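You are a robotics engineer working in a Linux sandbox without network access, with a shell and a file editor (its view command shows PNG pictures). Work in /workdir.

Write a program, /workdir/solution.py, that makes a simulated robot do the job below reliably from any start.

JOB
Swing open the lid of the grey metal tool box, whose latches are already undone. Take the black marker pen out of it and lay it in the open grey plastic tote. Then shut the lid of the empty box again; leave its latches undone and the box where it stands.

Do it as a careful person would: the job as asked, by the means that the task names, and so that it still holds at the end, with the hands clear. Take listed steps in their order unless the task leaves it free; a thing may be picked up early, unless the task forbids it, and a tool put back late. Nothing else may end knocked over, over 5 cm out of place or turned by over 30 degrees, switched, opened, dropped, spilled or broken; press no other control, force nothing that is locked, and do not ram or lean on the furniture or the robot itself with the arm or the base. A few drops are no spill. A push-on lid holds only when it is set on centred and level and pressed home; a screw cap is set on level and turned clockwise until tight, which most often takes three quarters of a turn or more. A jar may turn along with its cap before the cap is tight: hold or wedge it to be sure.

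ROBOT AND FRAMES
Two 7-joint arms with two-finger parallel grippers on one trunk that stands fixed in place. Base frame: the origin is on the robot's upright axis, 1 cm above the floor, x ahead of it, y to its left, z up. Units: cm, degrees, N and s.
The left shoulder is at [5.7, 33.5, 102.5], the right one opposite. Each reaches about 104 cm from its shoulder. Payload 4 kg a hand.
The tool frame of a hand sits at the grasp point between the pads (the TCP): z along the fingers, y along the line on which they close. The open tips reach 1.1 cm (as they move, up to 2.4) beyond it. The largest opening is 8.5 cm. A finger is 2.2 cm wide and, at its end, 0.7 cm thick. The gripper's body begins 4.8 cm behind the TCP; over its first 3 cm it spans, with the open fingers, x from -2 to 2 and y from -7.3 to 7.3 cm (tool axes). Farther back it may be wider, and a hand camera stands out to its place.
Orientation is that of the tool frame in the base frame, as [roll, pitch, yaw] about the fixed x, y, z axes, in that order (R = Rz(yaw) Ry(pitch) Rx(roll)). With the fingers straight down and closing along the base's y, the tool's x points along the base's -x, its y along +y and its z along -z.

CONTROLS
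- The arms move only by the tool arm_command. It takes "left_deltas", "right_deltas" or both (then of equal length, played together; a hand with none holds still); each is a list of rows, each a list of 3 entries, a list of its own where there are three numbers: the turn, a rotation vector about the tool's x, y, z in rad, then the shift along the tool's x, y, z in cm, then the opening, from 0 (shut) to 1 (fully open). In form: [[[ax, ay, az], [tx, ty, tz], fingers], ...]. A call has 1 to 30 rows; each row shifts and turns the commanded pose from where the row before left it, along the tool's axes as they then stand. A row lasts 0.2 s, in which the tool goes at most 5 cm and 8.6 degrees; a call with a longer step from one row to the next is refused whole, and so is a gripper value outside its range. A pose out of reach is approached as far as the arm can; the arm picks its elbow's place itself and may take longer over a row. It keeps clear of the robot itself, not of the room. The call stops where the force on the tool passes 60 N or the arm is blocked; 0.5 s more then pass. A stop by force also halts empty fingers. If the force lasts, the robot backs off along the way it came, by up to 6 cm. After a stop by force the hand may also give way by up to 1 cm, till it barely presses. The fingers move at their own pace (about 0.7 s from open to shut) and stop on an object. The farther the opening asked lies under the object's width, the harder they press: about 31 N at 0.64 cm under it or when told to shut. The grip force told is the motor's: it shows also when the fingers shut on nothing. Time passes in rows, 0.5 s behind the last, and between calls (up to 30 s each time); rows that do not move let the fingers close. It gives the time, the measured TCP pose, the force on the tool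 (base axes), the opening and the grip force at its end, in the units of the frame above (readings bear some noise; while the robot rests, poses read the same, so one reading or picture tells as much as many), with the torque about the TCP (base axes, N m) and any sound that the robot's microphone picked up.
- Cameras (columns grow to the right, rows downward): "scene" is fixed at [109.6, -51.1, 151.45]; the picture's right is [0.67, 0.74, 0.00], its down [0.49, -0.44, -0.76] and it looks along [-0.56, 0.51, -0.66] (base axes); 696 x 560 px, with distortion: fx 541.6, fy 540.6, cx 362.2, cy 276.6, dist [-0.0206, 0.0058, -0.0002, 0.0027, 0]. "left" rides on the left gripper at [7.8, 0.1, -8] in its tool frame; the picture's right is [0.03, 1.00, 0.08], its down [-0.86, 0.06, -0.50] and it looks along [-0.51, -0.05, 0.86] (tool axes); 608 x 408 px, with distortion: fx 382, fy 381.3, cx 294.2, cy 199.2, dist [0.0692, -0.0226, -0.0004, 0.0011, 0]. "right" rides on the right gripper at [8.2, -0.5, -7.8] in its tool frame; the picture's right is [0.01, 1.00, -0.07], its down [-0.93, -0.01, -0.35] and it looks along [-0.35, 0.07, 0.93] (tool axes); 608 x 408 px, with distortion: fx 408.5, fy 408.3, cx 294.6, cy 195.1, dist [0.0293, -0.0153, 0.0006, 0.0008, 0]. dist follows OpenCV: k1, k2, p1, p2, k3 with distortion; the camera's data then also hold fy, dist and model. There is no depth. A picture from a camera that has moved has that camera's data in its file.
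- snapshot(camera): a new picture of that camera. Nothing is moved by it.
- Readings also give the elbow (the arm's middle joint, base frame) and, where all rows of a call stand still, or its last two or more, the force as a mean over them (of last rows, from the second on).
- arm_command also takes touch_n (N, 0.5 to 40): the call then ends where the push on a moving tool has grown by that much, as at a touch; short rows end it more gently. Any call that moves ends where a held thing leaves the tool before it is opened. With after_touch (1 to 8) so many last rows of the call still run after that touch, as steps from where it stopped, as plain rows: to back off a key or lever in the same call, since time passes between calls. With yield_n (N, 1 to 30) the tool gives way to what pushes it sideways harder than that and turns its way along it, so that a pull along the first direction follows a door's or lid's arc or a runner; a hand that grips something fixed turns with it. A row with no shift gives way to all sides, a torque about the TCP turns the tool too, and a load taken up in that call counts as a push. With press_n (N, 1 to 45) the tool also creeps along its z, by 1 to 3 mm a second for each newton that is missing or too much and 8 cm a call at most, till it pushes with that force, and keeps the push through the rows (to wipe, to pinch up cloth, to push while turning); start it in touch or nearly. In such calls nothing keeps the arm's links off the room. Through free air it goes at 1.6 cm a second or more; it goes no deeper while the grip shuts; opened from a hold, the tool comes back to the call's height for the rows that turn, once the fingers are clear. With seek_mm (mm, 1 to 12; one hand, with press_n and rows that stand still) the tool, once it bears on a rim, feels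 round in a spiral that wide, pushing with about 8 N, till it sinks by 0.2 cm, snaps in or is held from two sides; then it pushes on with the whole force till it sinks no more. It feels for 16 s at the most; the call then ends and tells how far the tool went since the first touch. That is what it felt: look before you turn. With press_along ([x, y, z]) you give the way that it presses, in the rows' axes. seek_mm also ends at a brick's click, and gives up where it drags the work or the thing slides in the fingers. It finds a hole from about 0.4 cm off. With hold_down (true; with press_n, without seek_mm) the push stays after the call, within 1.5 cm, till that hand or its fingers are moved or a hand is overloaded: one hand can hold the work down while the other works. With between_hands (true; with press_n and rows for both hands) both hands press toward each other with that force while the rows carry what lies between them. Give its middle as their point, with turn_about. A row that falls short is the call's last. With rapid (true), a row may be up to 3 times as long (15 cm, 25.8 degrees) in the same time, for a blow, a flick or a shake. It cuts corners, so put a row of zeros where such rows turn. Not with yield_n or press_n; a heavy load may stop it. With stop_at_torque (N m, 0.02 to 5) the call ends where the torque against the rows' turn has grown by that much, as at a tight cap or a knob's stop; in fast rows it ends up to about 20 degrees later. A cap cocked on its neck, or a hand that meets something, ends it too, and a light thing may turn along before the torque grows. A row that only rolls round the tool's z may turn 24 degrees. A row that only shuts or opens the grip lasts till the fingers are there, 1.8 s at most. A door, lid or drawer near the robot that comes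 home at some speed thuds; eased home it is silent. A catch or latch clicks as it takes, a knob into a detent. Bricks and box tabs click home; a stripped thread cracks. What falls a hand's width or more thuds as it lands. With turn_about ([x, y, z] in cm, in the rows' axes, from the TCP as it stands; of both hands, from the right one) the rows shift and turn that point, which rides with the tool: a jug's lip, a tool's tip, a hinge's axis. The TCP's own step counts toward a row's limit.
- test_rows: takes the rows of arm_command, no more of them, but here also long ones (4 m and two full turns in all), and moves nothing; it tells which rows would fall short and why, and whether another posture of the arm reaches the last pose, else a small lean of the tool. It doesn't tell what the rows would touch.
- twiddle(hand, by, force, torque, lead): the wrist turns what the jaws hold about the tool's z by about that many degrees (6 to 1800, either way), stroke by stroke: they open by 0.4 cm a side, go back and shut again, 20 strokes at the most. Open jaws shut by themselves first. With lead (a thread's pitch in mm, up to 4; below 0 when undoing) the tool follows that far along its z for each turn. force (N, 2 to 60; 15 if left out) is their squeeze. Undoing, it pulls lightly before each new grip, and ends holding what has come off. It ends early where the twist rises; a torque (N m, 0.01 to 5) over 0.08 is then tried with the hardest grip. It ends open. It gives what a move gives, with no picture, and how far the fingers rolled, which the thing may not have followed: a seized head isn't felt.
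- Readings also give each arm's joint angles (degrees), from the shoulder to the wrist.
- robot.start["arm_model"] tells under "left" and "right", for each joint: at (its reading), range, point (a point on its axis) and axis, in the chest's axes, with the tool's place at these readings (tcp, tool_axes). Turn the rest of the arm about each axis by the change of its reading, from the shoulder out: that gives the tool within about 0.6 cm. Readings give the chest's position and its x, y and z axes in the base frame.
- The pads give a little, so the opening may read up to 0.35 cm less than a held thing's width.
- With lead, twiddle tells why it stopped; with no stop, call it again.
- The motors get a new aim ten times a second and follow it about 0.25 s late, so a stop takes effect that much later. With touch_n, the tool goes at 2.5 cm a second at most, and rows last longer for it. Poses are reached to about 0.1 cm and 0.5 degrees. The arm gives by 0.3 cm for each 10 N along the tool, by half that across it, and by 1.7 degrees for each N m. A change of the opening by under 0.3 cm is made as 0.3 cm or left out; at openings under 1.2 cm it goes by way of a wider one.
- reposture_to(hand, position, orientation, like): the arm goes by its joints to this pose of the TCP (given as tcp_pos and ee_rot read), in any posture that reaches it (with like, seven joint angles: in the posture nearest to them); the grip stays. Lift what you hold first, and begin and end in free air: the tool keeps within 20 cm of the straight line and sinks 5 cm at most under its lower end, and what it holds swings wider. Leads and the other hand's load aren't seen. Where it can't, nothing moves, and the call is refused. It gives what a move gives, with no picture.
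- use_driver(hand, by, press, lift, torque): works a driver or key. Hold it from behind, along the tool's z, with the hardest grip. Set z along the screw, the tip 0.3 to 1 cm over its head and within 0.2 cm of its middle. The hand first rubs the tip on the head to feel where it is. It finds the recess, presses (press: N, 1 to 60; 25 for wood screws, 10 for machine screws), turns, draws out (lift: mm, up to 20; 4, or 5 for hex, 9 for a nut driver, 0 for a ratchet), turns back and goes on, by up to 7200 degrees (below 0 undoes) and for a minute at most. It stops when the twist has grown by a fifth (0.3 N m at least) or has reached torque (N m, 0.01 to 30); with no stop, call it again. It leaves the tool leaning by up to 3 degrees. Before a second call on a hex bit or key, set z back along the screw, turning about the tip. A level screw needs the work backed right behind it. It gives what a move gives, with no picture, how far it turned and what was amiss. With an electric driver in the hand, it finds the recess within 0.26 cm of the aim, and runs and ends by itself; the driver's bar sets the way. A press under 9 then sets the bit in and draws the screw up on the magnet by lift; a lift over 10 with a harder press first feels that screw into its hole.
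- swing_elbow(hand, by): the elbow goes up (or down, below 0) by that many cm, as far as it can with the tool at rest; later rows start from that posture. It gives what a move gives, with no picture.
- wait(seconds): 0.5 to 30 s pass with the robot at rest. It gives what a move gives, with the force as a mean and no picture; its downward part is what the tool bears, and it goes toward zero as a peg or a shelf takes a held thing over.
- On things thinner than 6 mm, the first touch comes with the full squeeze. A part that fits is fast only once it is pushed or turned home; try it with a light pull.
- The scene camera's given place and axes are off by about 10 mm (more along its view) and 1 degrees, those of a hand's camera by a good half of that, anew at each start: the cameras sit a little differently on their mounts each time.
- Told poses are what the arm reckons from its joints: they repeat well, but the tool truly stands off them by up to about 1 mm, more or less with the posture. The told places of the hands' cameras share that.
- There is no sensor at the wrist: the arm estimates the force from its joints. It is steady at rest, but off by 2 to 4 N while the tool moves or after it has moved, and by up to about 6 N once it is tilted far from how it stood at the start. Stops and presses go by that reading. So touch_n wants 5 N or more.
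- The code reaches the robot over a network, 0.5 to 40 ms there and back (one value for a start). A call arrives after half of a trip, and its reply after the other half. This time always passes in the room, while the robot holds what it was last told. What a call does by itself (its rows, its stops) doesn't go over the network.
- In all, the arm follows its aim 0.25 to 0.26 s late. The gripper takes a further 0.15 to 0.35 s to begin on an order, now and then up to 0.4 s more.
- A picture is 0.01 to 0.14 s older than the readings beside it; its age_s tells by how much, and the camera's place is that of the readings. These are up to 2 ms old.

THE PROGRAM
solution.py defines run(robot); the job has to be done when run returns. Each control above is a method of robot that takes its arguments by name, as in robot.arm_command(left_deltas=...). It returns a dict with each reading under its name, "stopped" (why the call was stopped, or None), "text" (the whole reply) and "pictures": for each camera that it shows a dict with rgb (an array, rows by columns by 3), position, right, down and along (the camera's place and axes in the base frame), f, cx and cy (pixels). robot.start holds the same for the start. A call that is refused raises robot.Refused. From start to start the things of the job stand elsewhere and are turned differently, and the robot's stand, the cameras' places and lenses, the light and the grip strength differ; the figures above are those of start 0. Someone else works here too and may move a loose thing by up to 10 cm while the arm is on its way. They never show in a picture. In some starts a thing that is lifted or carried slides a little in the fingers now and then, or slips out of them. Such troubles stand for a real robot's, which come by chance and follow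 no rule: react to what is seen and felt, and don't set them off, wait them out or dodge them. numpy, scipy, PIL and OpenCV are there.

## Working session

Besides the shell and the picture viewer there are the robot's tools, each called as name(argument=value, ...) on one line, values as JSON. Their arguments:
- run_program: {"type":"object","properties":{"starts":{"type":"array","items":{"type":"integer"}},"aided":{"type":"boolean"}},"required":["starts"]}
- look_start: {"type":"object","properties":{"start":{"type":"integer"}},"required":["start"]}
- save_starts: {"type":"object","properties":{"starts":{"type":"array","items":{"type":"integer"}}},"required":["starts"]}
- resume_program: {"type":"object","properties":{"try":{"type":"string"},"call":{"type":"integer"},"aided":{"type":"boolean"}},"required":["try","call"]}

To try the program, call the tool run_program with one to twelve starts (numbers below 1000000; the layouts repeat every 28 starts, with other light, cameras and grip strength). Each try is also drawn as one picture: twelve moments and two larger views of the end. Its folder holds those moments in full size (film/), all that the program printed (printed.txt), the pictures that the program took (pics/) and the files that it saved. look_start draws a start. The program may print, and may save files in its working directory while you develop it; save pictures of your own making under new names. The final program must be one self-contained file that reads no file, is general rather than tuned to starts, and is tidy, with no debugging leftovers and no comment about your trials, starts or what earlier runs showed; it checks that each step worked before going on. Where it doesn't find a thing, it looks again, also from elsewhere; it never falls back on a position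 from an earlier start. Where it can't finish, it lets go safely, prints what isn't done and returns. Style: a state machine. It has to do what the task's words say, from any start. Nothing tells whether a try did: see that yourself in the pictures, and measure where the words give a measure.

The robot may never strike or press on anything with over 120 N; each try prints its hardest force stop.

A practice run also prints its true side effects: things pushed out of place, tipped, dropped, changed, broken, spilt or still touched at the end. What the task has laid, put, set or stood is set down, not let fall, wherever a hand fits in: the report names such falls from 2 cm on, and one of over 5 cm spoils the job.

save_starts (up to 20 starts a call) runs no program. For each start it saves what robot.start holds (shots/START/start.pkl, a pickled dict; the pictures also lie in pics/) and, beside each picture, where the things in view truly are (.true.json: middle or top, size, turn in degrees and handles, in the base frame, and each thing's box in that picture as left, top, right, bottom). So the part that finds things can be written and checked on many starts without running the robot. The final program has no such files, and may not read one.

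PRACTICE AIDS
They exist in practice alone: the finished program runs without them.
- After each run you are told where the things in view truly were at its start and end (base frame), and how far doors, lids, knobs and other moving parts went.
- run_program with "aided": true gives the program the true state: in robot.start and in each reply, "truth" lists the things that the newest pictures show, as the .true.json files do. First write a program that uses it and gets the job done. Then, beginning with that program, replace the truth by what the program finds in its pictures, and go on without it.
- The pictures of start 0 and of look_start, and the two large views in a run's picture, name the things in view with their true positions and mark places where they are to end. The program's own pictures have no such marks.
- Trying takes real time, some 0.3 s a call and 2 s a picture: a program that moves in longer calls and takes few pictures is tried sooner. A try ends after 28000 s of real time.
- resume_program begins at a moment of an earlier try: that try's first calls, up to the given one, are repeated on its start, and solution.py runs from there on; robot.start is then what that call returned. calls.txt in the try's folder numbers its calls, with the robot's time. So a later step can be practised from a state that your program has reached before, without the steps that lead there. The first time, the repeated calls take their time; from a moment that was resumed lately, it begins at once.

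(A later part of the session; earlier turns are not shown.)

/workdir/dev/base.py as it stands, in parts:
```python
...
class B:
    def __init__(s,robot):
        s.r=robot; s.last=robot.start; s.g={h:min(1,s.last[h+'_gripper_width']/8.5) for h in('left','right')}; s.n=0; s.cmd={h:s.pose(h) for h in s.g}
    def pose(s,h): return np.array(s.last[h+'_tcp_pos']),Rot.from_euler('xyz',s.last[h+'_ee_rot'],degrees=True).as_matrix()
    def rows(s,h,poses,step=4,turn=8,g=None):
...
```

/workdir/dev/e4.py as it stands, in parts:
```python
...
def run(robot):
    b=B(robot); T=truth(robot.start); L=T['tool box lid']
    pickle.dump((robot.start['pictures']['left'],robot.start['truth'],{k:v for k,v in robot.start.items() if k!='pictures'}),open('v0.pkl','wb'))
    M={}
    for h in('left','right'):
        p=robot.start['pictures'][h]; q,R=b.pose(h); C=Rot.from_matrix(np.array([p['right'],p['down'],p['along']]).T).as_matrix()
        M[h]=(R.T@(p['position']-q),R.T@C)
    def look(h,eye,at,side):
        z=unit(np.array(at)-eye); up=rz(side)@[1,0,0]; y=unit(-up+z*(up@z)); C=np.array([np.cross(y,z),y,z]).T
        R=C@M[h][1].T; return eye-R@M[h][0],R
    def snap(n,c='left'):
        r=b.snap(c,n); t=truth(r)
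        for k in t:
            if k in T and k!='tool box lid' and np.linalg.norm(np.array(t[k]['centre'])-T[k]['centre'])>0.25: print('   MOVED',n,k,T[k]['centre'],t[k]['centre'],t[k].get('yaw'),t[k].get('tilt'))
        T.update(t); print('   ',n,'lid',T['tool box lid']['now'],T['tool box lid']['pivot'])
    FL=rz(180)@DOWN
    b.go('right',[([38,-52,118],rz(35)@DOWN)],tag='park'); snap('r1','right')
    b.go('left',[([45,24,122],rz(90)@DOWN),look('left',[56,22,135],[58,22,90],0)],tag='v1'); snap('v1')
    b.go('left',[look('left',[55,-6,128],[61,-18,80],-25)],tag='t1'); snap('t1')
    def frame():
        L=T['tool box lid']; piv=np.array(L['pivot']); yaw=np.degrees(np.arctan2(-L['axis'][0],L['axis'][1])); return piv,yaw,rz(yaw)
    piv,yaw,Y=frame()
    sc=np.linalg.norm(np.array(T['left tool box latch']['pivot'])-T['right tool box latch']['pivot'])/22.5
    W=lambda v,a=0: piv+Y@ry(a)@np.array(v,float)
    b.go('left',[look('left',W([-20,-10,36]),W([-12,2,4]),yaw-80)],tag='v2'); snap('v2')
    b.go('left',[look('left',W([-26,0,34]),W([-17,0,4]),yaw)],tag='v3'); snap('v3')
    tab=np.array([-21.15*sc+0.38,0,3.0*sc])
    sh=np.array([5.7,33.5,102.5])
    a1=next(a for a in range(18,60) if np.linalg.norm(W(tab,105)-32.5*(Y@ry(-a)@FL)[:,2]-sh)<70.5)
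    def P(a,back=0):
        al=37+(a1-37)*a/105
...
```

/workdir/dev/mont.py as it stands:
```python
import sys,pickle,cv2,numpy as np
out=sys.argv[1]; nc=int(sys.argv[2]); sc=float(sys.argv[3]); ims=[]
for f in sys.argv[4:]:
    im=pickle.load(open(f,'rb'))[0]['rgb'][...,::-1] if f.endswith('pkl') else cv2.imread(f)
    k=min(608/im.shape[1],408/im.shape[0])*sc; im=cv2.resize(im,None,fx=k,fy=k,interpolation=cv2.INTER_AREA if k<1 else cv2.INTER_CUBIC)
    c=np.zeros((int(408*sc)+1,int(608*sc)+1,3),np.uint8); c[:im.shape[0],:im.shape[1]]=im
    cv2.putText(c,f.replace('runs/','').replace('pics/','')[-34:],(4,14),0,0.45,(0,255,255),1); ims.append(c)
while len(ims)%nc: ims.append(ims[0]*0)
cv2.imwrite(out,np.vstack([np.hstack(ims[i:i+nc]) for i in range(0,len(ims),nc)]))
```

```bash
cd /workdir/runs; grep -v " lid " 006_start10/printed.txt | grep -v sole | sed 's/ M \[[^]]*\]//; s/ err \[[^]]*\]//' | cut -c1-150 | head -22;  grep -E "^(carry|down|touch|up)|spanner" 006_start7/printed.txt | sed 's/ M \[[^]]*\]//' | cut -c1-190; cd 006_start7; python3 ../../dev/mont.py ../../dev/v.png 4 0.8 v1.pkl t1.pkl v2.pkl v3.pkl v4.pkl h0.pkl h1.pkl o2.pkl m1.pkl m4.pkl m6.pkl m7.pkl t2.pkl o4.pkl r2.pkl s2.pkl
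```

```text
['row 12 (row 12: joint 6, 7 at its end (1 is at the shoulder); short by 3.8 cm and 3.0 degrees)']
park right t 5.1 [ 37.86 -44.42 117.15] 5.5 F [0.0, 0.9, -1.0] w 8.53 0.0 q [-69, 44, -118, 79, 44, 117, 175] None [] [-0.0]
v1 left t 10.4 [ 52.07  22.64 124.01] 0.1 F [0.4, -0.2, -0.7] w 8.53 0.1 q [-16, 8, -42, 70, 18, 81, -25] None [] [-0.0]
t1 left t 13.3 [ 52.55  -6.29 116.67] 0.3 F [1.7, -1.4, -0.4] w 8.53 0.1 q [10, 22, -50, 76, 32, 56, -41] None [] [-0.0]
v2 left t 16.3 [ 49.22  26.2  116.2 ] 0.2 F [1.9, -0.8, 0.7] w 8.53 0.1 q [-51, 11, -74, 85, 17, 73, 51] None [] [-0.0]
v3 left t 19.5 [ 39.91  27.83 111.02] 0.3 F [1.1, -2.0, -0.5] w 8.53 0.0 q [-60, -39, -39, 123, -39, 52, 26] None [] [-0.0]
pre left t 20.8 [41.45 27.32 97.  ] 0.2 F [1.1, -1.4, 0.4] w 8.53 0.0 q [-71, -25, -70, 139, -56, 20, 37] None [] [-0.0]
at left t 22.5 [44.47 27.77 93.03] 0.2 F [2.0, -2.7, 0.2] w 8.53 0.1 q [-121, -10, -131, 140, -65, -5, 48] None [] [-0.0]
grip left t 23.9 [44.45 27.89 92.94]  F [-0.1, 0.7, 0.4] w 6.37 37.1 q [-122, -10, -131, 141, -65, -5, 47] None [] [-0.0]
open 18 left t 30.8 [ 74.8   31.4  110.45] 0.3 F [4.2, 1.0, 5.3] w 6.37 36.4 q [-163, -51, -110, 34, -55, 94, 10] None [] [104.7]
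grip left t 33.0 [ 74.83  31.4  110.44]  F [1.7, -0.6, 1.7] w 8.53 0.0 q [-163, -51, -110, 34, -55, 94, 10] None [] [105.0]
off left t 33.9 [ 73.19  31.25 115.05] 0.2 F [0.4, -0.3, -0.4] w 8.53 0.0 q [-165, -48, -110, 27, -55, 100, 7] None [] [105.0]
o2 left t 35.7 [ 52.4   29.25 117.77] 0.4 F [1.0, -2.0, 1.5] w 8.53 0.0 q [-111, -26, -81, 81, -33, 78, 18] None [] [105.0]
m1 left t 38.8 [56.36 29.86 98.99] 0.1 F [-0.5, -2.0, -1.3] w 4.29 0.0 q [-162, -36, -130, 81, -46, 85, 120] None [] [105.0]
m2 left t 40.1 [56.38 29.86 85.02] 0.1 F [0.0, -1.3, 1.0] w 4.29 0.0 q [-164, -46, -134, 92, -55, 70, 133] None [] [105.0]
m3 left t 41.6 [56.4  29.86 78.94] 0.0 F [-0.9, -0.4, 1.3] w 4.29 0.1 q [-166, -52, -138, 95, -60, 65, 138] None [] [105.0]
grip left t 43.1 [56.39 29.86 79.01]  F [-0.6, -0.7, 1.2] w 1.69 36.7 q [-166, -52, -138, 95, -60, 65, 138] None [] [105.0]
lift left t 45.2 [56.43 29.85 94.96] 0.1 F [0.6, -0.2, 1.6] w 1.69 36.6 q [-163, -38, -131, 85, -48, 80, 123] None [] [105.0]
   MOVED m5 marker pen [56.3, 29.2, 77.2] [56.4, 29.2, 93.1] -83.0 0
carry left t 48.7 [ 60.48 -10.81  95.17] 0.3 F [-0.4, -0.9, 0.2] w 1.69 36.9 q [-120, -51, -125, 65, -53, 63, 63] None [] [105.0]
   MOVED m6 marker pen [56.4, 29.2, 93.1] [60.9, -11.3, 93.1] -68.0 10
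down left t 50.8 [ 60.46 -10.86  81.1 ] 0.1 F [-0.2, -1.4, 1.3] w 1.69 37.2 q [-122, -59, -133, 74, -61, 48, 72] None [] [105.0]
carry left t 47.0 [ 59.55 -25.18  96.06] err [0.04 0.1  0.08] 0.3 F [-0.3, -1.1, -2.6] w 1.68 41.8 q [36, 65, -52, 29, 47, 74, 24] None [] [105.0]
down left t 49.2 [ 59.46 -25.36  82.09] err [-0.05 -0.08  0.11] 0.3 F [-0.7, -0.4, -2.9] w 1.68 41.8 q [32, 71, -50, 44, 52, 57, 17] None [] [105.0]
touch left t 51.3 [ 59.49 -25.27  79.99] err [-0.02  0.01  1.01] 0.3 F [0.0, 0.3, -0.7] w 1.68 42.2 q [32, 73, -49, 45, 52, 55, 16] stopped in row 8 (left hand): the force on the tool change
up left t 55.2 [ 59.57 -25.26  99.95] err [ 0.06  0.02 -0.03] 0.3 F [0.0, 0.4, -2.2] w 3.85 0.1 q [40, 64, -50, 19, 44, 81, 28] None [] [105.0]
```

View /workdir/dev/v.png

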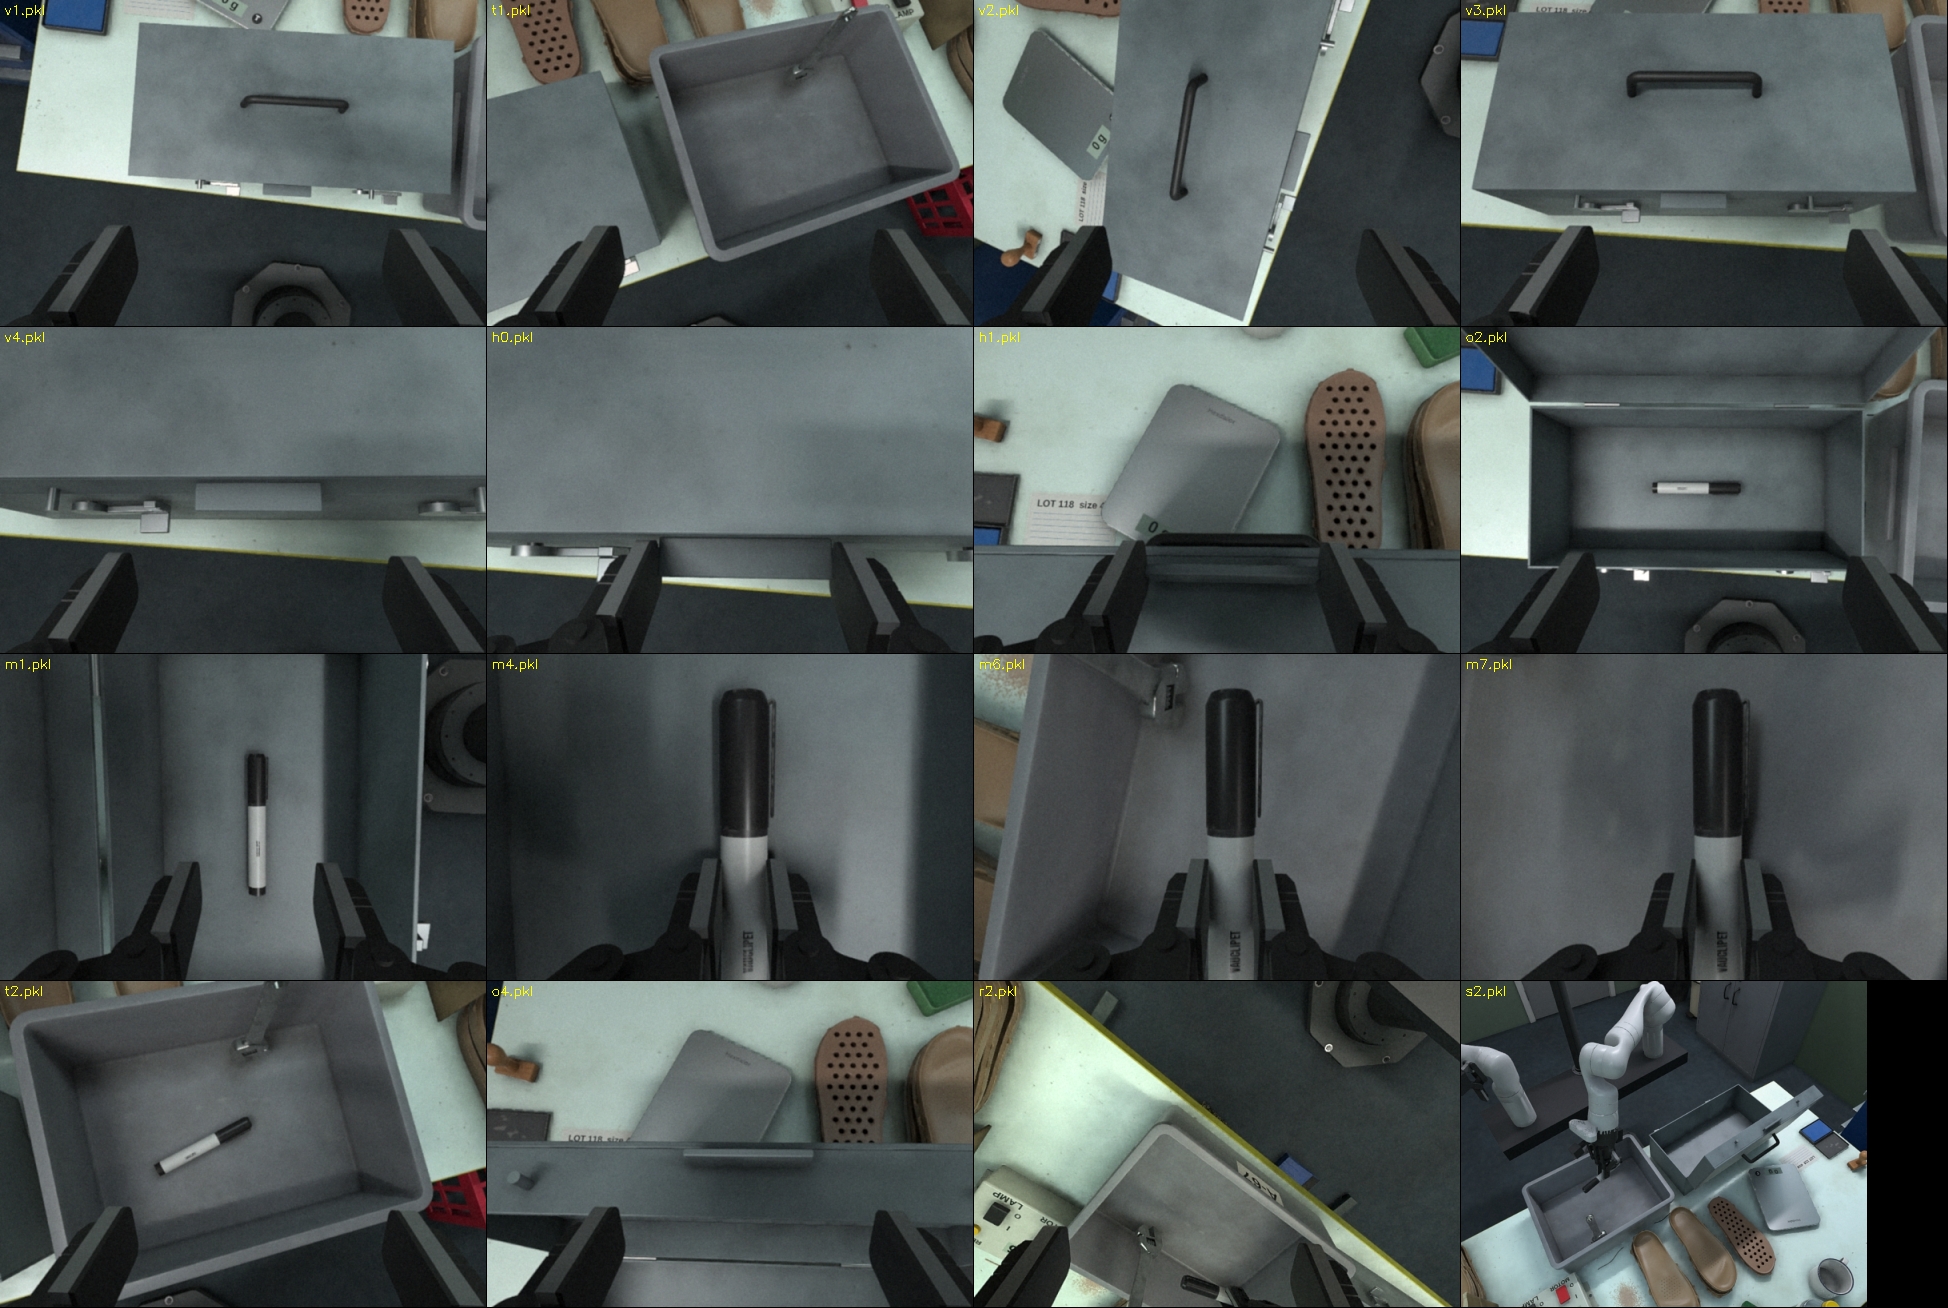

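```bash
cd /workdir/runs; python3 - <<'E'
import pickle,glob
for d in['006_start7','006_start9','006_start10']:
  for n in 'v0 r1 v1 t1 v2 v3 v4 h1 o2 m1 m5 m6 r2 s2 m7 m8 t2 o3 e1'.split():
    p,t,l=pickle.load(open(f'{d}/{n}.pkl','rb'))
    s=[(x['name'][-5:],x['centre'],x['yaw'],x['tilt'])+((x['size'],x['foot_top_z']) if n=='t2' else ()) for x in t if x['name'] in('adjustable spanner','grey tote') or (n=='t2' and 'marker' in x['name'])]
    if d[-1]=='7' or n=='t2': print(n,l['t'],s)
E
grep -h spanner -o ../shots/*/pics/*.true.json | wc -l; python3 - <<'E'
import json,glob,numpy as np
for s in range(40):
    T={}
    for f in glob.glob(f'/workdir/shots/{s}/pics/*.true.json'):
        for t in json.load(open(f))['things']: T[t['name']]=t
    if 'adjustable spanner' in T:
        a=T['adjustable spanner'];t=T['grey tote'];y=np.radians((t['yaw']+180)%180-90);d=np.array(a['centre'])-t['centre']
        print(s,np.round([d[0]*np.cos(y)+d[1]*np.sin(y),-d[0]*np.sin(y)+d[1]*np.cos(y)],1),a['size'],a['yaw'],a['tilt'],np.round(np.array(a['foot_top_z'])-t['foot_top_z'][0],1),t['size'])
E
cd ..; python3 - <<'E'
import cv2,numpy as np
ims=[cv2.resize(cv2.imread(f'shots/{s}/pics/000_right.png')[100:,:460],(400,268),interpolation=cv2.INTER_AREA) for s in range(12,28)]
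for i,im in enumerate(ims): cv2.putText(im,str(12+i),(5,25),0,0.8,(0,255,255),2)
cv2.imwrite('dev/v.png',np.vstack([np.hstack(ims[i*4:i*4+4]) for i in range(4)]))
E
```

```text
v0 0.0 [(' tote', [60.8, -29.1, 83.0], -96.0, 0), ('anner', [69.4, -35.4, 87.1], -160.0, 91)]
r1 3.7 [(' tote', [60.8, -29.1, 83.0], -96.0, 0), ('anner', [69.4, -35.4, 87.1], -160.0, 91)]
v1 9.1 [(' tote', [60.8, -29.1, 83.0], -96.0, 0), ('anner', [69.4, -35.4, 87.1], -160.0, 91)]
t1 12.0 [(' tote', [60.8, -29.1, 83.0], -96.0, 0), ('anner', [69.4, -35.4, 87.1], -160.0, 91)]
v2 15.1 [(' tote', [60.8, -29.1, 83.0], -96.0, 0), ('anner', [69.4, -35.4, 87.1], -160.0, 91)]
v3 18.0 [(' tote', [60.8, -29.1, 83.0], -96.0, 0), ('anner', [69.4, -35.4, 87.1], -160.0, 91)]
v4 20.1 [(' tote', [60.8, -29.1, 83.0], -96.0, 0), ('anner', [69.4, -35.4, 87.1], -160.0, 91)]
h1 29.6 [(' tote', [60.8, -29.1, 83.0], -96.0, 0), ('anner', [69.4, -35.4, 87.1], -160.0, 91)]
o2 33.9 [(' tote', [60.8, -29.1, 83.0], -96.0, 0), ('anner', [69.4, -35.4, 87.1], -160.0, 91)]
m1 36.9 [(' tote', [60.8, -29.1, 83.0], -96.0, 0), ('anner', [69.4, -35.4, 87.1], -160.0, 91)]
m5 43.5 [(' tote', [60.8, -29.1, 83.0], -96.0, 0), ('anner', [69.4, -35.4, 87.1], -160.0, 91)]
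m6 47.0 [(' tote', [60.8, -29.1, 83.0], -96.0, 0), ('anner', [69.4, -35.4, 87.1], -160.0, 91)]
r2 47.0 [(' tote', [60.8, -29.1, 83.0], -96.0, 0), ('anner', [69.4, -35.4, 87.1], -160.0, 91)]
s2 47.0 [(' tote', [60.8, -29.1, 83.0], -96.0, 0), ('anner', [69.4, -35.4, 87.1], -160.0, 91)]
m7 51.3 [(' tote', [60.8, -29.0, 83.0], -96.0, 0), ('anner', [69.4, -35.3, 87.2], -133.0, 91)]
m8 55.2 [(' tote', [60.7, -29.0, 83.0], -96.0, 0), ('anner', [69.4, -35.3, 87.2], -134.0, 91)]
t2 57.7 [('r pen', [59.7, -26.1, 78.1], -81.0, 18, [13.5, 2.0, 1.8], [76.9, 79.3]), (' tote', [60.7, -29.0, 83.0], -96.0, 0, [37.0, 27.8, 12.4], [76.7, 89.3]), ('anner', [69.4, -35.3, 87.2], -134.0, 91, [19.9, 5.3, 1.5], [77.2, 97.2])]
o3 60.3 [(' tote', [60.7, -29.0, 83.0], -96.0, 0), ('anner', [69.4, -35.3, 87.2], -134.0, 91)]
e1 74.6 [(' tote', [60.7, -29.0, 83.0], -96.0, 0), ('anner', [69.4, -35.3, 87.2], -134.0, 91)]
t2 54.4 [('r pen', [59.4, -21.7, 78.1], -83.0, 18, [13.5, 2.0, 1.8], [77.0, 79.3]), (' tote', [60.7, -25.0, 83.0], -98.0, 0, [36.9, 27.7, 12.3], [76.9, 89.2]), ('anner', [69.3, -31.3, 86.9], -147.0, 91, [19.4, 5.2, 1.4], [77.2, 96.7])]
t2 58.3 [('r pen', [60.8, -11.4, 77.1], -68.0, 18, [13.5, 2.0, 1.8], [75.9, 78.3]), (' tote', [62.6, -14.3, 82.0], -83.0, 0, [33.5, 25.1, 12.4], [75.8, 88.2])]
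30
3 [ 9.  -4.8] [20.1, 5.4, 1.5] -147.0 91 [ 0.4 20.6] [36.9, 27.7, 12.3]
7 [ 9.2 -5.4] [19.9, 5.3, 1.5] -160.0 91 [ 0.4 20.4] [37.0, 27.8, 12.4]
12 [-9.6  5.2] [19.8, 5.3, 1.5] 36.0 91 [ 0.4 20.2] [34.9, 26.2, 11.5]
13 [ 9.6 -5.2] [19.6, 5.3, 1.5] -135.0 91 [ 0.3 20. ] [37.2, 27.9, 12.2]
15 [ 8.9 -5.1] [20.1, 5.4, 1.5] -152.0 91 [ 0.4 20.6] [36.9, 27.7, 11.2]
21 [11.1 -4.9] [19.7, 5.3, 1.5] -173.0 101 [ 0.3 20.1] [34.5, 25.9, 12.1]
29 [ 9.6 -5.1] [19.7, 5.3, 1.5] -155.0 91 [ 0.4 20.2] [36.5, 27.4, 12.3]
31 [ 9.  -4.8] [20.1, 5.4, 1.5] -147.0 91 [ 0.4 20.6] [36.9, 27.7, 12.3]
32 [ 9.  -5.1] [20.1, 5.4, 1.5] -131.0 91 [ 0.3 20.5] [34.3, 25.7, 12.3]
39 [ 9.6 -5.2] [19.3, 5.2, 1.4] -153.0 91 [ 0.4 19.7] [36.9, 27.7, 11.5]
```

View /workdir/dev/v.png

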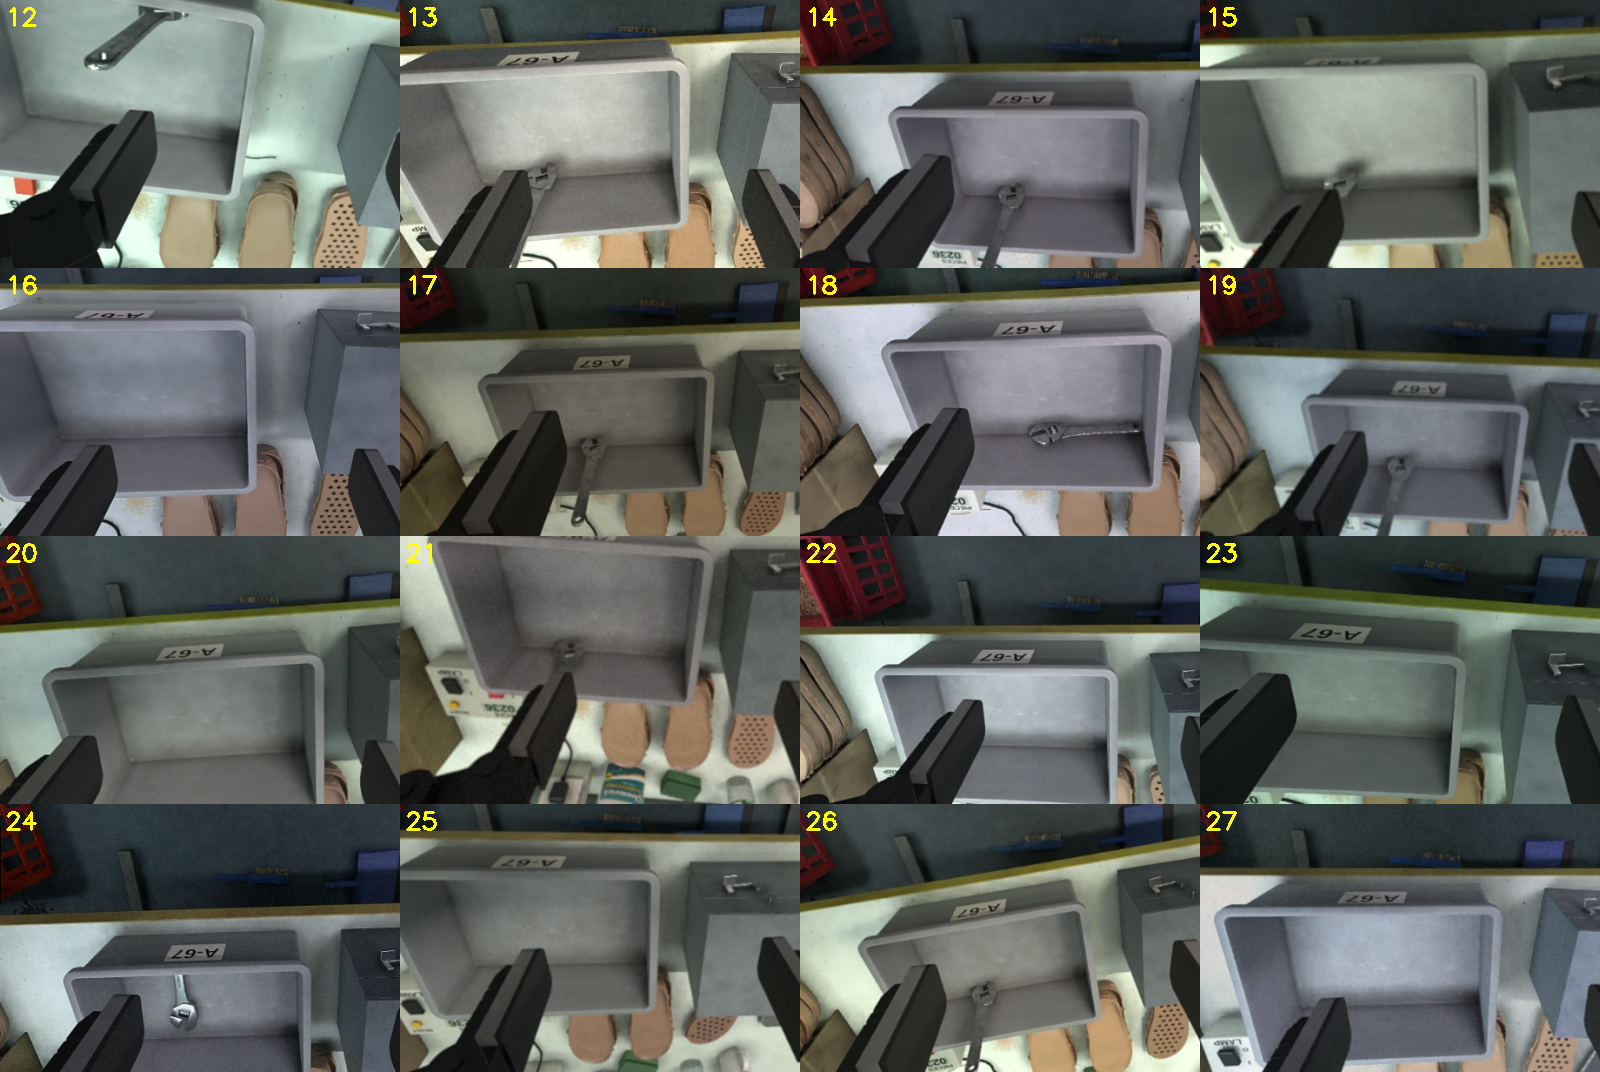

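```bash
cd /workdir; mkdir -p src; cat > src/a_head.py <<'E'
"""Open the tool box, move the marker pen from it into the tote, and shut the box again.

The left arm does the work and its camera does the looking. Box and tote are found by
fitting their edges to the pictures; views from several sides also give the error of the
camera's mount. The lid swings freely, so it is held by the two ends of its lifting lip
through the whole swing. Units: cm, degrees, N, s.
"""
from dataclasses import dataclass, replace
from itertools import product

import cv2
import numpy as np
from scipy.optimize import least_squares
from scipy.spatial.transform import Rotation

# ----------------------------------------------------------------------------- geometry

X, Y, Z = np.eye(3)


def turn(axis, degrees):
    return Rotation.from_rotvec(np.radians(degrees) * axis).as_matrix()


def unit(v):
    v = np.asarray(v, float)
    return v / np.maximum(np.linalg.norm(v, axis=-1, keepdims=True), 1e-9)


def wrap(degrees, period=360):
    return (degrees + period / 2) % period - period / 2


@dataclass(frozen=True)
class Place:
    """Where an upright thing stands, how it is turned, and its size against its model."""
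    origin: np.ndarray
    yaw: float = 0.0
    scale: float = 1.0

    @property
    def axes(self):
        c, s = np.cos(np.radians(self.yaw)), np.sin(np.radians(self.yaw))
        return np.array([[c, -s, 0], [s, c, 0], [0, 0, 1]])

    def world(self, points):
        return self.origin + self.scale * np.asarray(points, float) @ self.axes.T

    def local(self, points):
        return (np.asarray(points, float) - self.origin) @ self.axes / self.scale

    def changed(self, by):
        """The place after a change of (x, y, z, yaw, scale)."""
        return Place(self.origin + by[:3], self.yaw + by[3], self.scale + by[4])

    def apart(self, other, lever):
        """How far a point at `lever` from the origin moves at most between two places."""
        return (np.linalg.norm((self.origin - other.origin)[:2])
                + lever * np.radians(abs(wrap(self.yaw - other.yaw))))


E
cat > src/b_models.py <<'E'
# ------------------------------------------------------------------------ shapes of things

@dataclass(frozen=True)
class Edge:
    """A straight edge of a model; `dark` points to its darker side where that is known."""
    part: str
    start: tuple
    end: tuple
    samples: int
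    dark: tuple = (0, 0, 0)


def rod_edges(part, start, end, radius, samples, eye, dark=1):
    """The two outlines of a round rod as seen from `eye`."""
    start, end = np.array(start, float), np.array(end, float)
    side = radius * unit(np.cross(end - start, eye - start))
    return [Edge(part, start + s, end + s, samples, -dark * unit(s)) for s in (side, -side)]


def frame_edges(part, front, back, half, z, corner, samples):
    """The sides of a level rectangle, without its corners."""
    return ([Edge(f"{part} {name}", (x, corner - half, z), (x, half - corner, z), samples[0])
             for name, x in (("front", front), ("back", back))]
            + [Edge(f"{part} {name}", (front + corner, y, z), (back - corner, y, z), samples[1])
               for name, y in (("left", half), ("right", -half))])


class Box:
    """Proportions of the tool box: origin mid-hinge, x from latches to hinge, z up."""
    FRONT, BACK, HALF = -19.75, -0.3, 20.0
    FOOT, FLOOR, RIM, TOP = -12.33, -11.95, 0.0, 4.1
    LIP_EDGE, LIP_HALF, LIP_TOP, LIP_UNDER = -21.2, 3.08, 3.3, 2.9
    BAR_X, BAR_Z, BAR_HALF, BAR_RADIUS = -10.03, 7.2, 6.1, 0.52
    OPEN = 105.0

    @classmethod
    def shut_edges(cls, eye):
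        edges = frame_edges("lid", cls.FRONT, cls.BACK, cls.HALF, cls.TOP, 0.5, (28, 20))
        edges += rod_edges("handle", (cls.BAR_X, 1.3 - cls.BAR_HALF, cls.BAR_Z),
                           (cls.BAR_X, cls.BAR_HALF - 1.3, cls.BAR_Z), cls.BAR_RADIUS, 14, eye)
        for y in (-cls.BAR_HALF, cls.BAR_HALF):
            if abs(unit(eye - (cls.BAR_X, y, cls.TOP))[0]) > 0.42:
                edges += rod_edges("handle", (cls.BAR_X, y, cls.TOP + 0.2),
                                   (cls.BAR_X, y, cls.TOP + 1.4), cls.BAR_RADIUS, 2, eye)
        if eye[0] < cls.FRONT + 0.3 * (eye[2] - cls.TOP):
            edges.append(Edge("lip", (cls.LIP_EDGE, 0.3 - cls.LIP_HALF, cls.LIP_TOP),
                              (cls.LIP_EDGE, cls.LIP_HALF - 0.3, cls.LIP_TOP), 8))
            edges += [Edge("lip end", (cls.LIP_EDGE + 0.25, y, cls.LIP_TOP),
                           (cls.LIP_EDGE + 1.05, y, cls.LIP_TOP), 3)
                      for y in (-cls.LIP_HALF, cls.LIP_HALF)]
        return edges + cls.front_edges(eye)

    @classmethod
    def open_edges(cls, eye):
        swung = turn(Y, cls.OPEN)

        def on_lid(part, start, end, samples):
            return Edge(part, swung @ start, swung @ end, samples)

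        edges = frame_edges("rim", cls.FRONT, cls.BACK, cls.HALF, cls.RIM, 0.5, (28, 20))
        edges += [on_lid("lid", (cls.FRONT, -cls.HALF, z), (cls.FRONT, cls.HALF, z), 28)
                  for z in (cls.RIM, cls.TOP)]
        edges += [on_lid("lid side", (cls.FRONT, y, cls.RIM), (cls.BACK, y, cls.RIM), 14)
                  for y in (-cls.HALF, cls.HALF)]
        if np.linalg.norm(eye - swung @ (cls.LIP_EDGE, 0, cls.LIP_TOP)) < 25:
            edges += [on_lid("lip", (cls.LIP_EDGE, 0.3 - cls.LIP_HALF, z),
                             (cls.LIP_EDGE, cls.LIP_HALF - 0.3, z), 8)
                      for z in (cls.LIP_TOP, cls.LIP_UNDER)]
            edges += [on_lid("lip end", (cls.LIP_EDGE, y, cls.LIP_UNDER),
                             (cls.LIP_EDGE, y, cls.LIP_TOP), 3)
                      for y in (-cls.LIP_HALF, cls.LIP_HALF)]
        return edges + cls.front_edges(eye)

    @classmethod
    def front_edges(cls, eye):
        if unit(eye - (cls.FRONT, 0, cls.FOOT))[0] > -0.08:
            return []
        return ([Edge("foot", (cls.FRONT, -cls.HALF, cls.FOOT), (cls.FRONT, cls.HALF, cls.FOOT), 14)]
                + [Edge("corner", (cls.FRONT, y, cls.FOOT + 1), (cls.FRONT, y, cls.RIM - 1), 5)
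                   for y in (-cls.HALF, cls.HALF)])


class Tote:
    """Proportions of the tote: origin in the middle of its rim, y along its length."""
    HALF_X, HALF_Y, RIM_WIDTH = 13.3, 17.75, 1.3
    FLOOR_X, FLOOR_Y = 10.8, 15.2
    HEIGHT, FLOOR = 11.9, 0.35

    @classmethod
    def edges(cls, eye):
        x, y, w = cls.HALF_X, cls.HALF_Y, cls.RIM_WIDTH
        inner = frame_edges("inner", w - x, x - w, y - w, 0, 2, (20, 16))
        inner = [replace(e, dark=-unit(np.add(e.start, e.end))) for e in inner]
        return frame_edges("outer", -x, x, y, -0.1, 3, (20, 16)) + inner


E
cat > src/c_vision.py <<'E'
# ------------------------------------------------------------------------------- vision

class Shot:
    """An undistorted picture with its camera; `mount` corrects the camera's told place."""
    DIRECTIONS = 16

    def __init__(self, picture, mount=None, hidden=()):
        self.lens = np.array([[picture["f"], 0, picture["cx"]],
                              [0, picture.get("fy", picture["f"]), picture["cy"]], [0, 0, 1.0]])
        self.told_eye = np.array(picture["position"], float)
        self.told_axes = Rotation.from_matrix(
            np.array([picture["right"], picture["down"], picture["along"]], float).T).as_matrix()
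        self.correct(np.zeros(6) if mount is None else mount)
        rgb = np.asarray(picture["rgb"], np.float32)
        maps = cv2.initUndistortRectifyMap(self.lens, np.array(picture.get("dist", np.zeros(5)), float),
                                           None, self.lens, rgb.shape[1::-1], cv2.CV_32FC1)
        rgb = cv2.remap(rgb, *maps, cv2.INTER_LINEAR, borderMode=cv2.BORDER_REPLICATE)
        self.rgb = cv2.GaussianBlur(rgb, (0, 0), 0.6)
        self.tone = np.log(self.rgb.mean(axis=2) + 8)
        clear = cv2.remap(np.ones(rgb.shape[:2], np.uint8), *maps, cv2.INTER_NEAREST)
        clear = cv2.erode(clear, np.ones((7, 7), np.uint8), borderValue=0)
        for corners in hidden:
            cv2.fillConvexPoly(clear, cv2.convexHull(self.project(corners).astype(np.int32)), 0)
        self.clear = clear.astype(np.float32)

    def correct(self, mount):
        """Apply a mount error: a shift in cm and a turn in degrees, in the camera's axes."""
        self.mount = mount
        self.eye = self.told_eye + self.told_axes @ mount[:3]
        self.axes = self.told_axes @ Rotation.from_rotvec(np.radians(mount[3:])).as_matrix()

    def project(self, points):
        p = (points - self.eye) @ self.axes
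        return p[..., :2] / np.maximum(p[..., 2:], 0.5) * self.lens.diagonal()[:2] + self.lens[:2, 2]

    @staticmethod
    def read(image, pixels):
        flat = np.clip(pixels, -9, 9999).astype(np.float32).reshape(len(pixels), -1, 2)
        return cv2.remap(image, flat, None, cv2.INTER_LINEAR).reshape(pixels.shape[:-1] + image.shape[2:])

    def edge_maps(self, slack):
        """For each direction, how surely an edge lies within `slack` pixels: first the
        maps for edges that brighten that way, then those for edges of either sign."""
        tone = cv2.GaussianBlur(self.tone, (0, 0), 0.9)
        gx, gy = (cv2.Sobel(tone, cv2.CV_32F, *order) / 8 for order in ((1, 0), (0, 1)))
        size, angle = np.hypot(gx, gy), np.arctan2(gy, gx)
        sure = np.clip((size - 1.5 * np.median(size)) / 0.03, 0, 1)
        sure *= size / (cv2.dilate(size, np.ones((3, 3), np.uint8)) + 1e-6)
        disc = cv2.getStructuringElement(cv2.MORPH_ELLIPSE, (2 * slack + 1,) * 2)
        signed = np.array([
            cv2.dilate(sure * np.maximum(np.cos(angle - 2 * np.pi * k / self.DIRECTIONS), 0) ** 12, disc)
            for k in range(self.DIRECTIONS)])
        maps = np.concatenate([signed, np.maximum(signed, np.roll(signed, self.DIRECTIONS // 2, 0))])
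        maps[:, self.clear == 0] = 0.3
        return maps


class Outline:
    """Points along a model's edges as one shot sees them, and the pixels matched to them."""

    def __init__(self, shot, model, place):
        edges = model(place.local(shot.eye))
        counts = [e.samples for e in edges]
        self.shot = shot
        self.parts = np.repeat([e.part for e in edges], counts)
        self.points = np.concatenate([np.linspace(e.start, e.end, 2 * e.samples + 1)[1::2] for e in edges])
        along = np.repeat([unit(np.subtract(e.end, e.start)) for e in edges], counts, axis=0)
        dark = np.repeat([e.dark for e in edges], counts, axis=0)
        self.pixels = shot.project(place.world(self.points))
        self.along = unit(shot.project(place.world(self.points + 0.1 * along)) - self.pixels)
        self.across = self.along[:, ::-1] * (-1, 1)
        to_dark = shot.project(place.world(self.points + 0.1 * dark)) - self.pixels
        self.sign = -np.sign((to_dark * self.across).sum(axis=1)) * dark.any(axis=1)
        self.visible = shot.read(shot.clear, self.pixels) > 0.99
        self.found = np.zeros(len(self.points), bool)

    def match(self, reach):
        """Move each pixel across its edge to the likeliest edge within `reach` pixels."""
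        steps = np.arange(-reach - 1.5, reach + 1.6, 0.5)
        grid = (self.pixels[:, None, None] + steps[:, None, None] * self.across[:, None, None]
                + np.arange(-3, 4)[:, None] * self.along[:, None, None])
        profile = self.shot.read(self.shot.rgb, grid).mean(axis=2)
        slope = (profile[:, 4:] - profile[:, :-4]) / 2
        size = np.where(self.sign[:, None] == 0, np.sqrt((slope ** 2).mean(axis=2)),
                        self.sign[:, None] * slope.mean(axis=2))
        before, here, after = size[:, :-2], size[:, 1:-1], size[:, 2:]
        contrast = here / (profile[:, 3:-3].mean(axis=2) + 8)
        merit = np.where((here > before) & (here >= after) & (contrast > 0.014),
                         np.sqrt(np.clip(contrast, 0, 0.08)) * np.exp(-(steps[3:-3] / reach) ** 2), 0)
        best = np.arange(len(merit)), merit.argmax(axis=1)
        bend = np.minimum(before[best] - 2 * here[best] + after[best], -1e-6)
        offset = steps[3:-3][best[1]] + np.clip(0.25 * (before[best] - after[best]) / bend, -0.5, 0.5)
        self.found = self.visible & (merit[best] > 0)
        self.pixels = self.pixels + offset[:, None] * self.across
        return self

    def misfit(self, place):
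        offset = self.shot.project(place.world(self.points[self.found])) - self.pixels[self.found]
        return (offset * self.across[self.found]).sum(axis=1)

    def support(self, part=""):
        """The share of a part's visible points at which an edge was found."""
        chosen = self.visible & np.char.startswith(self.parts, part)
        return self.found[chosen].mean() if chosen.sum() >= 3 else 0.0


def adjust(outlines, place, freedom, calibrate=False):
    """Least squares for a place, which may change by about `freedom` in (x, y, z, yaw,
    scale). With `calibrate` the shots' common mount error is fitted too."""
    mount_freedom = np.array([0.5, 0.5, 0.7, 0.6, 0.6, 0.6])

    def residuals(v):
        if calibrate:
            for outline in outlines:
                outline.shot.correct(v[5:] * mount_freedom)
        pixels = np.concatenate([o.misfit(place.changed(v[:5] * freedom)) for o in outlines])
        return np.concatenate([np.sign(pixels) * np.sqrt(np.log1p((pixels / 0.8) ** 2)), v])

    best = least_squares(residuals, np.zeros(11 if calibrate else 5), method="lm", max_nfev=600).x
    residuals(best)
    return place.changed(best[:5] * freedom)


def refine(shots, model, place, freedom, reaches=(6, 3, 2), calibrate=False):
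    for reach in reaches:
        place = adjust([Outline(s, model, place).match(reach) for s in shots], place, freedom, calibrate)
    return place


def search(shot, model, near, span, yaw_span, scales, freedom):
    """The best place of a model within `span` cm and `yaw_span` degrees of `near`, with its outline."""
    pixels_per_cm = shot.lens[0, 0] / np.linalg.norm(near.origin - shot.eye)
    maps = shot.edge_maps(max(2, round(0.5 * pixels_per_cm)))
    steps = np.arange(-span, span + 0.1, 1.0)
    shifts = np.array([(x, y, 0) for x in steps for y in steps])
    to_image = (shot.axes @ shot.lens.T).astype(np.float32)
    shifted = shifts.astype(np.float32) @ to_image
    guesses = []
    for yaw, scale in product(np.arange(-yaw_span, yaw_span + 0.1, 3.0), scales):
        place = Place(near.origin, near.yaw + yaw, scale)
        outline = Outline(shot, model, place)
        sign, across = outline.sign[::2], outline.across[::2]
        angle = np.arctan2(across[:, 1], across[:, 0]) + np.pi * (sign < 0)
        layer = np.rint(angle / (2 * np.pi) * shot.DIRECTIONS).astype(int) % shot.DIRECTIONS
        layer += shot.DIRECTIONS * (sign == 0)
        points = (place.world(outline.points[::2]) - shot.eye).astype(np.float32) @ to_image
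        u, v, depth = (points[:, k] + shifted[:, k, None] for k in range(3))
        depth = np.maximum(depth, 1)
        columns = np.clip(u / depth + 0.5, 0, maps.shape[2] - 1).astype(int)
        rows = np.clip(v / depth + 0.5, 0, maps.shape[1] - 1).astype(int)
        score = maps[layer, rows, columns].mean(axis=1)
        guesses.append((score.max(), replace(place, origin=near.origin + shifts[score.argmax()])))
    guesses.sort(key=lambda guess: -guess[0])
    places = [refine([shot], model, place, freedom) for _, place in guesses[:10]]
    fits = [(place, Outline(shot, model, place).match(1.5)) for place in places]
    return max(fits, key=lambda fit: np.where(fit[1].visible, fit[1].found, 0.5).mean())


E
cat > src/d_hand.py <<'E'
# ----------------------------------------------------------------------------- the hand

MAX_OPENING = 8.5


def tip_reach(opening):
    """How far the finger tips reach beyond the TCP; they swing out as they close."""
    return 1.1 + np.sqrt(5.7 ** 2 - (opening / 2 - 0.55) ** 2) - np.sqrt(5.7 ** 2 - 3.7 ** 2)


def finger_blocks(opening, margin=0.0):
    """Boxes (low and high corner, tool axes) round the pads, finger links and knuckles."""
    tip, half = tip_reach(opening), opening / 2
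    blocks = [((-1.1, half, tip - 2.0), (1.1, half + 0.9, tip)),
              ((-1.1, half, tip - 3.8), (1.1, half + 1.6, tip - 2.0)),
              ((-1.9, max(half - 1.5, 0), -4.8), (1.9, half + 3.3, tip - 3.8)),
              ((-2.0, 0, -7.8), (2.0, 6.4 + 0.9 * opening / MAX_OPENING, -4.8))]
    blocks = [np.array(block) + [[-margin], [margin]] for block in blocks]
    return blocks + [np.sort(block * (1, -1, 1), axis=0) for block in blocks]


def corners(block):
    return np.array(list(product(*block.T)))


E
cat > dev/lib.py <<'E'
import pickle,glob,json,sys,time
exec(''.join(open(f).read() for f in sorted(glob.glob('/workdir/src/*.py'))))
np.set_printoptions(precision=2,suppress=True,linewidth=170)
def mkshot(p,l,h='left',mount=None):
    R=Rotation.from_euler('xyz',l[h+'_ee_rot'],degrees=True).as_matrix()
    return Shot(p,mount,[l[h+'_tcp_pos']+corners(b)@R.T for b in finger_blocks(l[h+'_gripper_width'],0.7)])
def load(f,mount=None):
    p,t,l=pickle.load(open(f,'rb')); return mkshot(p,l,mount=mount),{x['name']:x for x in t or []},l
def start_truth(s):
    T={}
    for k in (s%28,s%28+28):
        for f in glob.glob(f'/workdir/shots/{k}/pics/*.true.json'):
            for t in json.load(open(f))['things']: T[t['name']]=t
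    return T
def true_box(T,T0=None):
    L=T['tool box lid']; T0=T0 or T
    d=np.array(T0['left tool box latch']['pivot'])-T0['right tool box latch']['pivot']
    s=T0['tool box']['size'][1]/40 if 'tool box' in T0 else np.linalg.norm(d)/22.56
    return Place(np.array(L['pivot']),np.degrees(np.arctan2(-d[0],d[1])),s)
def draw(outs,txt=''):
    im=np.clip(outs[0].shot.rgb[...,::-1]*(0.9+0.4*outs[0].shot.clear[...,None]),0,255).astype(np.uint8).copy()
    for o in outs:
        for p,f,v in zip(o.pixels,o.found,o.visible):
            if v: cv2.circle(im,tuple(np.rint(p*16).astype(int)),24,(0,255,0) if f else (0,0,255),-1,cv2.LINE_AA,4)
    cv2.putText(im,txt,(4,18),0,0.6,(0,255,255),2); return im
def sheet(ims,nc=3,sc=1,out='/workdir/dev/v.png'):
    ims=[cv2.resize(i,None,fx=sc,fy=sc,interpolation=cv2.INTER_AREA) for i in ims]
    while len(ims)%nc: ims.append(ims[0]*0)
    cv2.imwrite(out,np.vstack([np.hstack(ims[i:i+nc]) for i in range(0,len(ims),nc)]))
def err(p,q): return np.r_[p.origin-q.origin,p.yaw-q.yaw,100*(p.scale-q.scale)]
E
cat > dev/t1.py <<'E'
exec(open('/workdir/dev/lib.py').read())
ims=[]
for d in sys.argv[1:]:
    s=int(d.split('start')[1]); tb=true_box(start_truth(s))
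    S={n:load(f'{d}/{n}.pkl')[0] for n in['v0','v1','v2','v3','v4']}
    t=time.time()
    fr=np.array([3,3,1,5,.05])
    p,o=search(S['v1'],Box.shut_edges,Place(np.array([70,22,88.])),22,30,np.arange(.86,1.15,.04),fr)
    print(d,time.time()-t,err(p,tb),o.support(),o.support('handle'))
    outs=[o]
    for n in['v0','v2','v3']:
        q,o=search(S[n],Box.shut_edges,p,12,3,[p.scale*k for k in(.97,1,1.03)],fr); print('  ',n,err(q,tb),o.support().round(2),o.support('handle')); outs.append(o)
    p=adjust(outs,p,fr,True); print('  joint',err(p,tb),S['v1'].mount)
    p=refine([o.shot for o in outs],Box.shut_edges,p,fr,(3,2),True); print('  joint',err(p,tb),S['v1'].mount)
    S['v4'].correct(S['v1'].mount)
    p=refine(list(S.values()),Box.shut_edges,p,fr,(6,3,2),True); print('  joint',err(p,tb),S['v1'].mount)
    for n in S:
        o=Outline(S[n],Box.shut_edges,p).match(2); ims.append(draw([o],f'{n} {o.support():.2f} {np.std(o.misfit(p)):.2f}'))
sheet(ims[:5]+ims[5:6],3,0.9)
E
python3 dev/t1.py runs/006_*
```

```text
runs/006_start10 0.7682673931121826 [ 0.43 -0.76 -0.4  -0.37  0.48] 0.9919354838709677 1.0
   v0 [ 0.05  0.58 -0.44 -0.36  0.56] 1.0 1.0
   v2 [-0.4  -0.52 -0.41 -0.28  0.19] 0.99 0.9642857142857143
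   v3 [ 0.62 -0.7  -0.32 -0.29  1.04] 0.97 0.9722222222222222
  joint [ 0.06 -0.04 -0.21 -0.12 -0.24] [-0.4   0.13  0.22 -0.19 -0.37 -0.17]
  joint [ 0.05 -0.04 -0.2  -0.12 -0.27] [-0.38  0.13  0.23 -0.18 -0.38 -0.17]
  joint [ 0.06 -0.03 -0.12 -0.12 -0.1 ] [-0.41 -0.03  0.08 -0.4  -0.35 -0.18]
runs/006_start7 0.685633659362793 [ 0.54 -0.09 -1.08 -0.53  1.95] 0.9855072463768116 1.0
   v0 [ 0.79 -0.81 -0.83 -1.73  3.61] 0.88 0.9375
   v2 [ 0.66  0.2  -0.78 -0.16  1.65] 0.96 0.9642857142857143
   v3 [ 0.94 -0.04 -0.98 -0.63  2.51] 0.99 0.9722222222222222
  joint [ 0.1  -0.14 -0.06 -0.62  0.39] [ 0.24  0.53 -0.23  0.55 -0.11  0.03]
  joint [ 0.13 -0.09 -0.16 -0.49  0.34] [ 0.25  0.55 -0.11  0.6  -0.15 -0.08]
  joint [ 0.07 -0.12  0.   -0.66  0.33] [ 0.28  0.48 -0.28  0.47 -0.18  0.07]
runs/006_start9 0.6402702331542969 [ 0.18  0.69 -1.12 -0.08  2.25] 0.9420289855072463 0.9642857142857143
   v0 [ 2.31 -1.19 -1.25 -0.02  3.78] 0.93 1.0
   v2 [ 1.55  0.83 -0.92  0.01  3.8 ] 0.96 0.9642857142857143
   v3 [ 0.86  0.84 -1.3  -0.06  3.97] 0.98 0.9722222222222222
  joint [ 0.16  0.31 -0.28  0.65 -0.17] [ 0.51 -0.14  0.5   0.34  0.36 -0.68]
  joint [ 0.18  0.3  -0.36  0.66 -0.02] [ 0.49 -0.06  0.53  0.44  0.39 -0.66]
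  joint [ 0.19  0.28 -0.34  0.62  0.03] [ 0.46 -0.11  0.48  0.39  0.44 -0.64]
```

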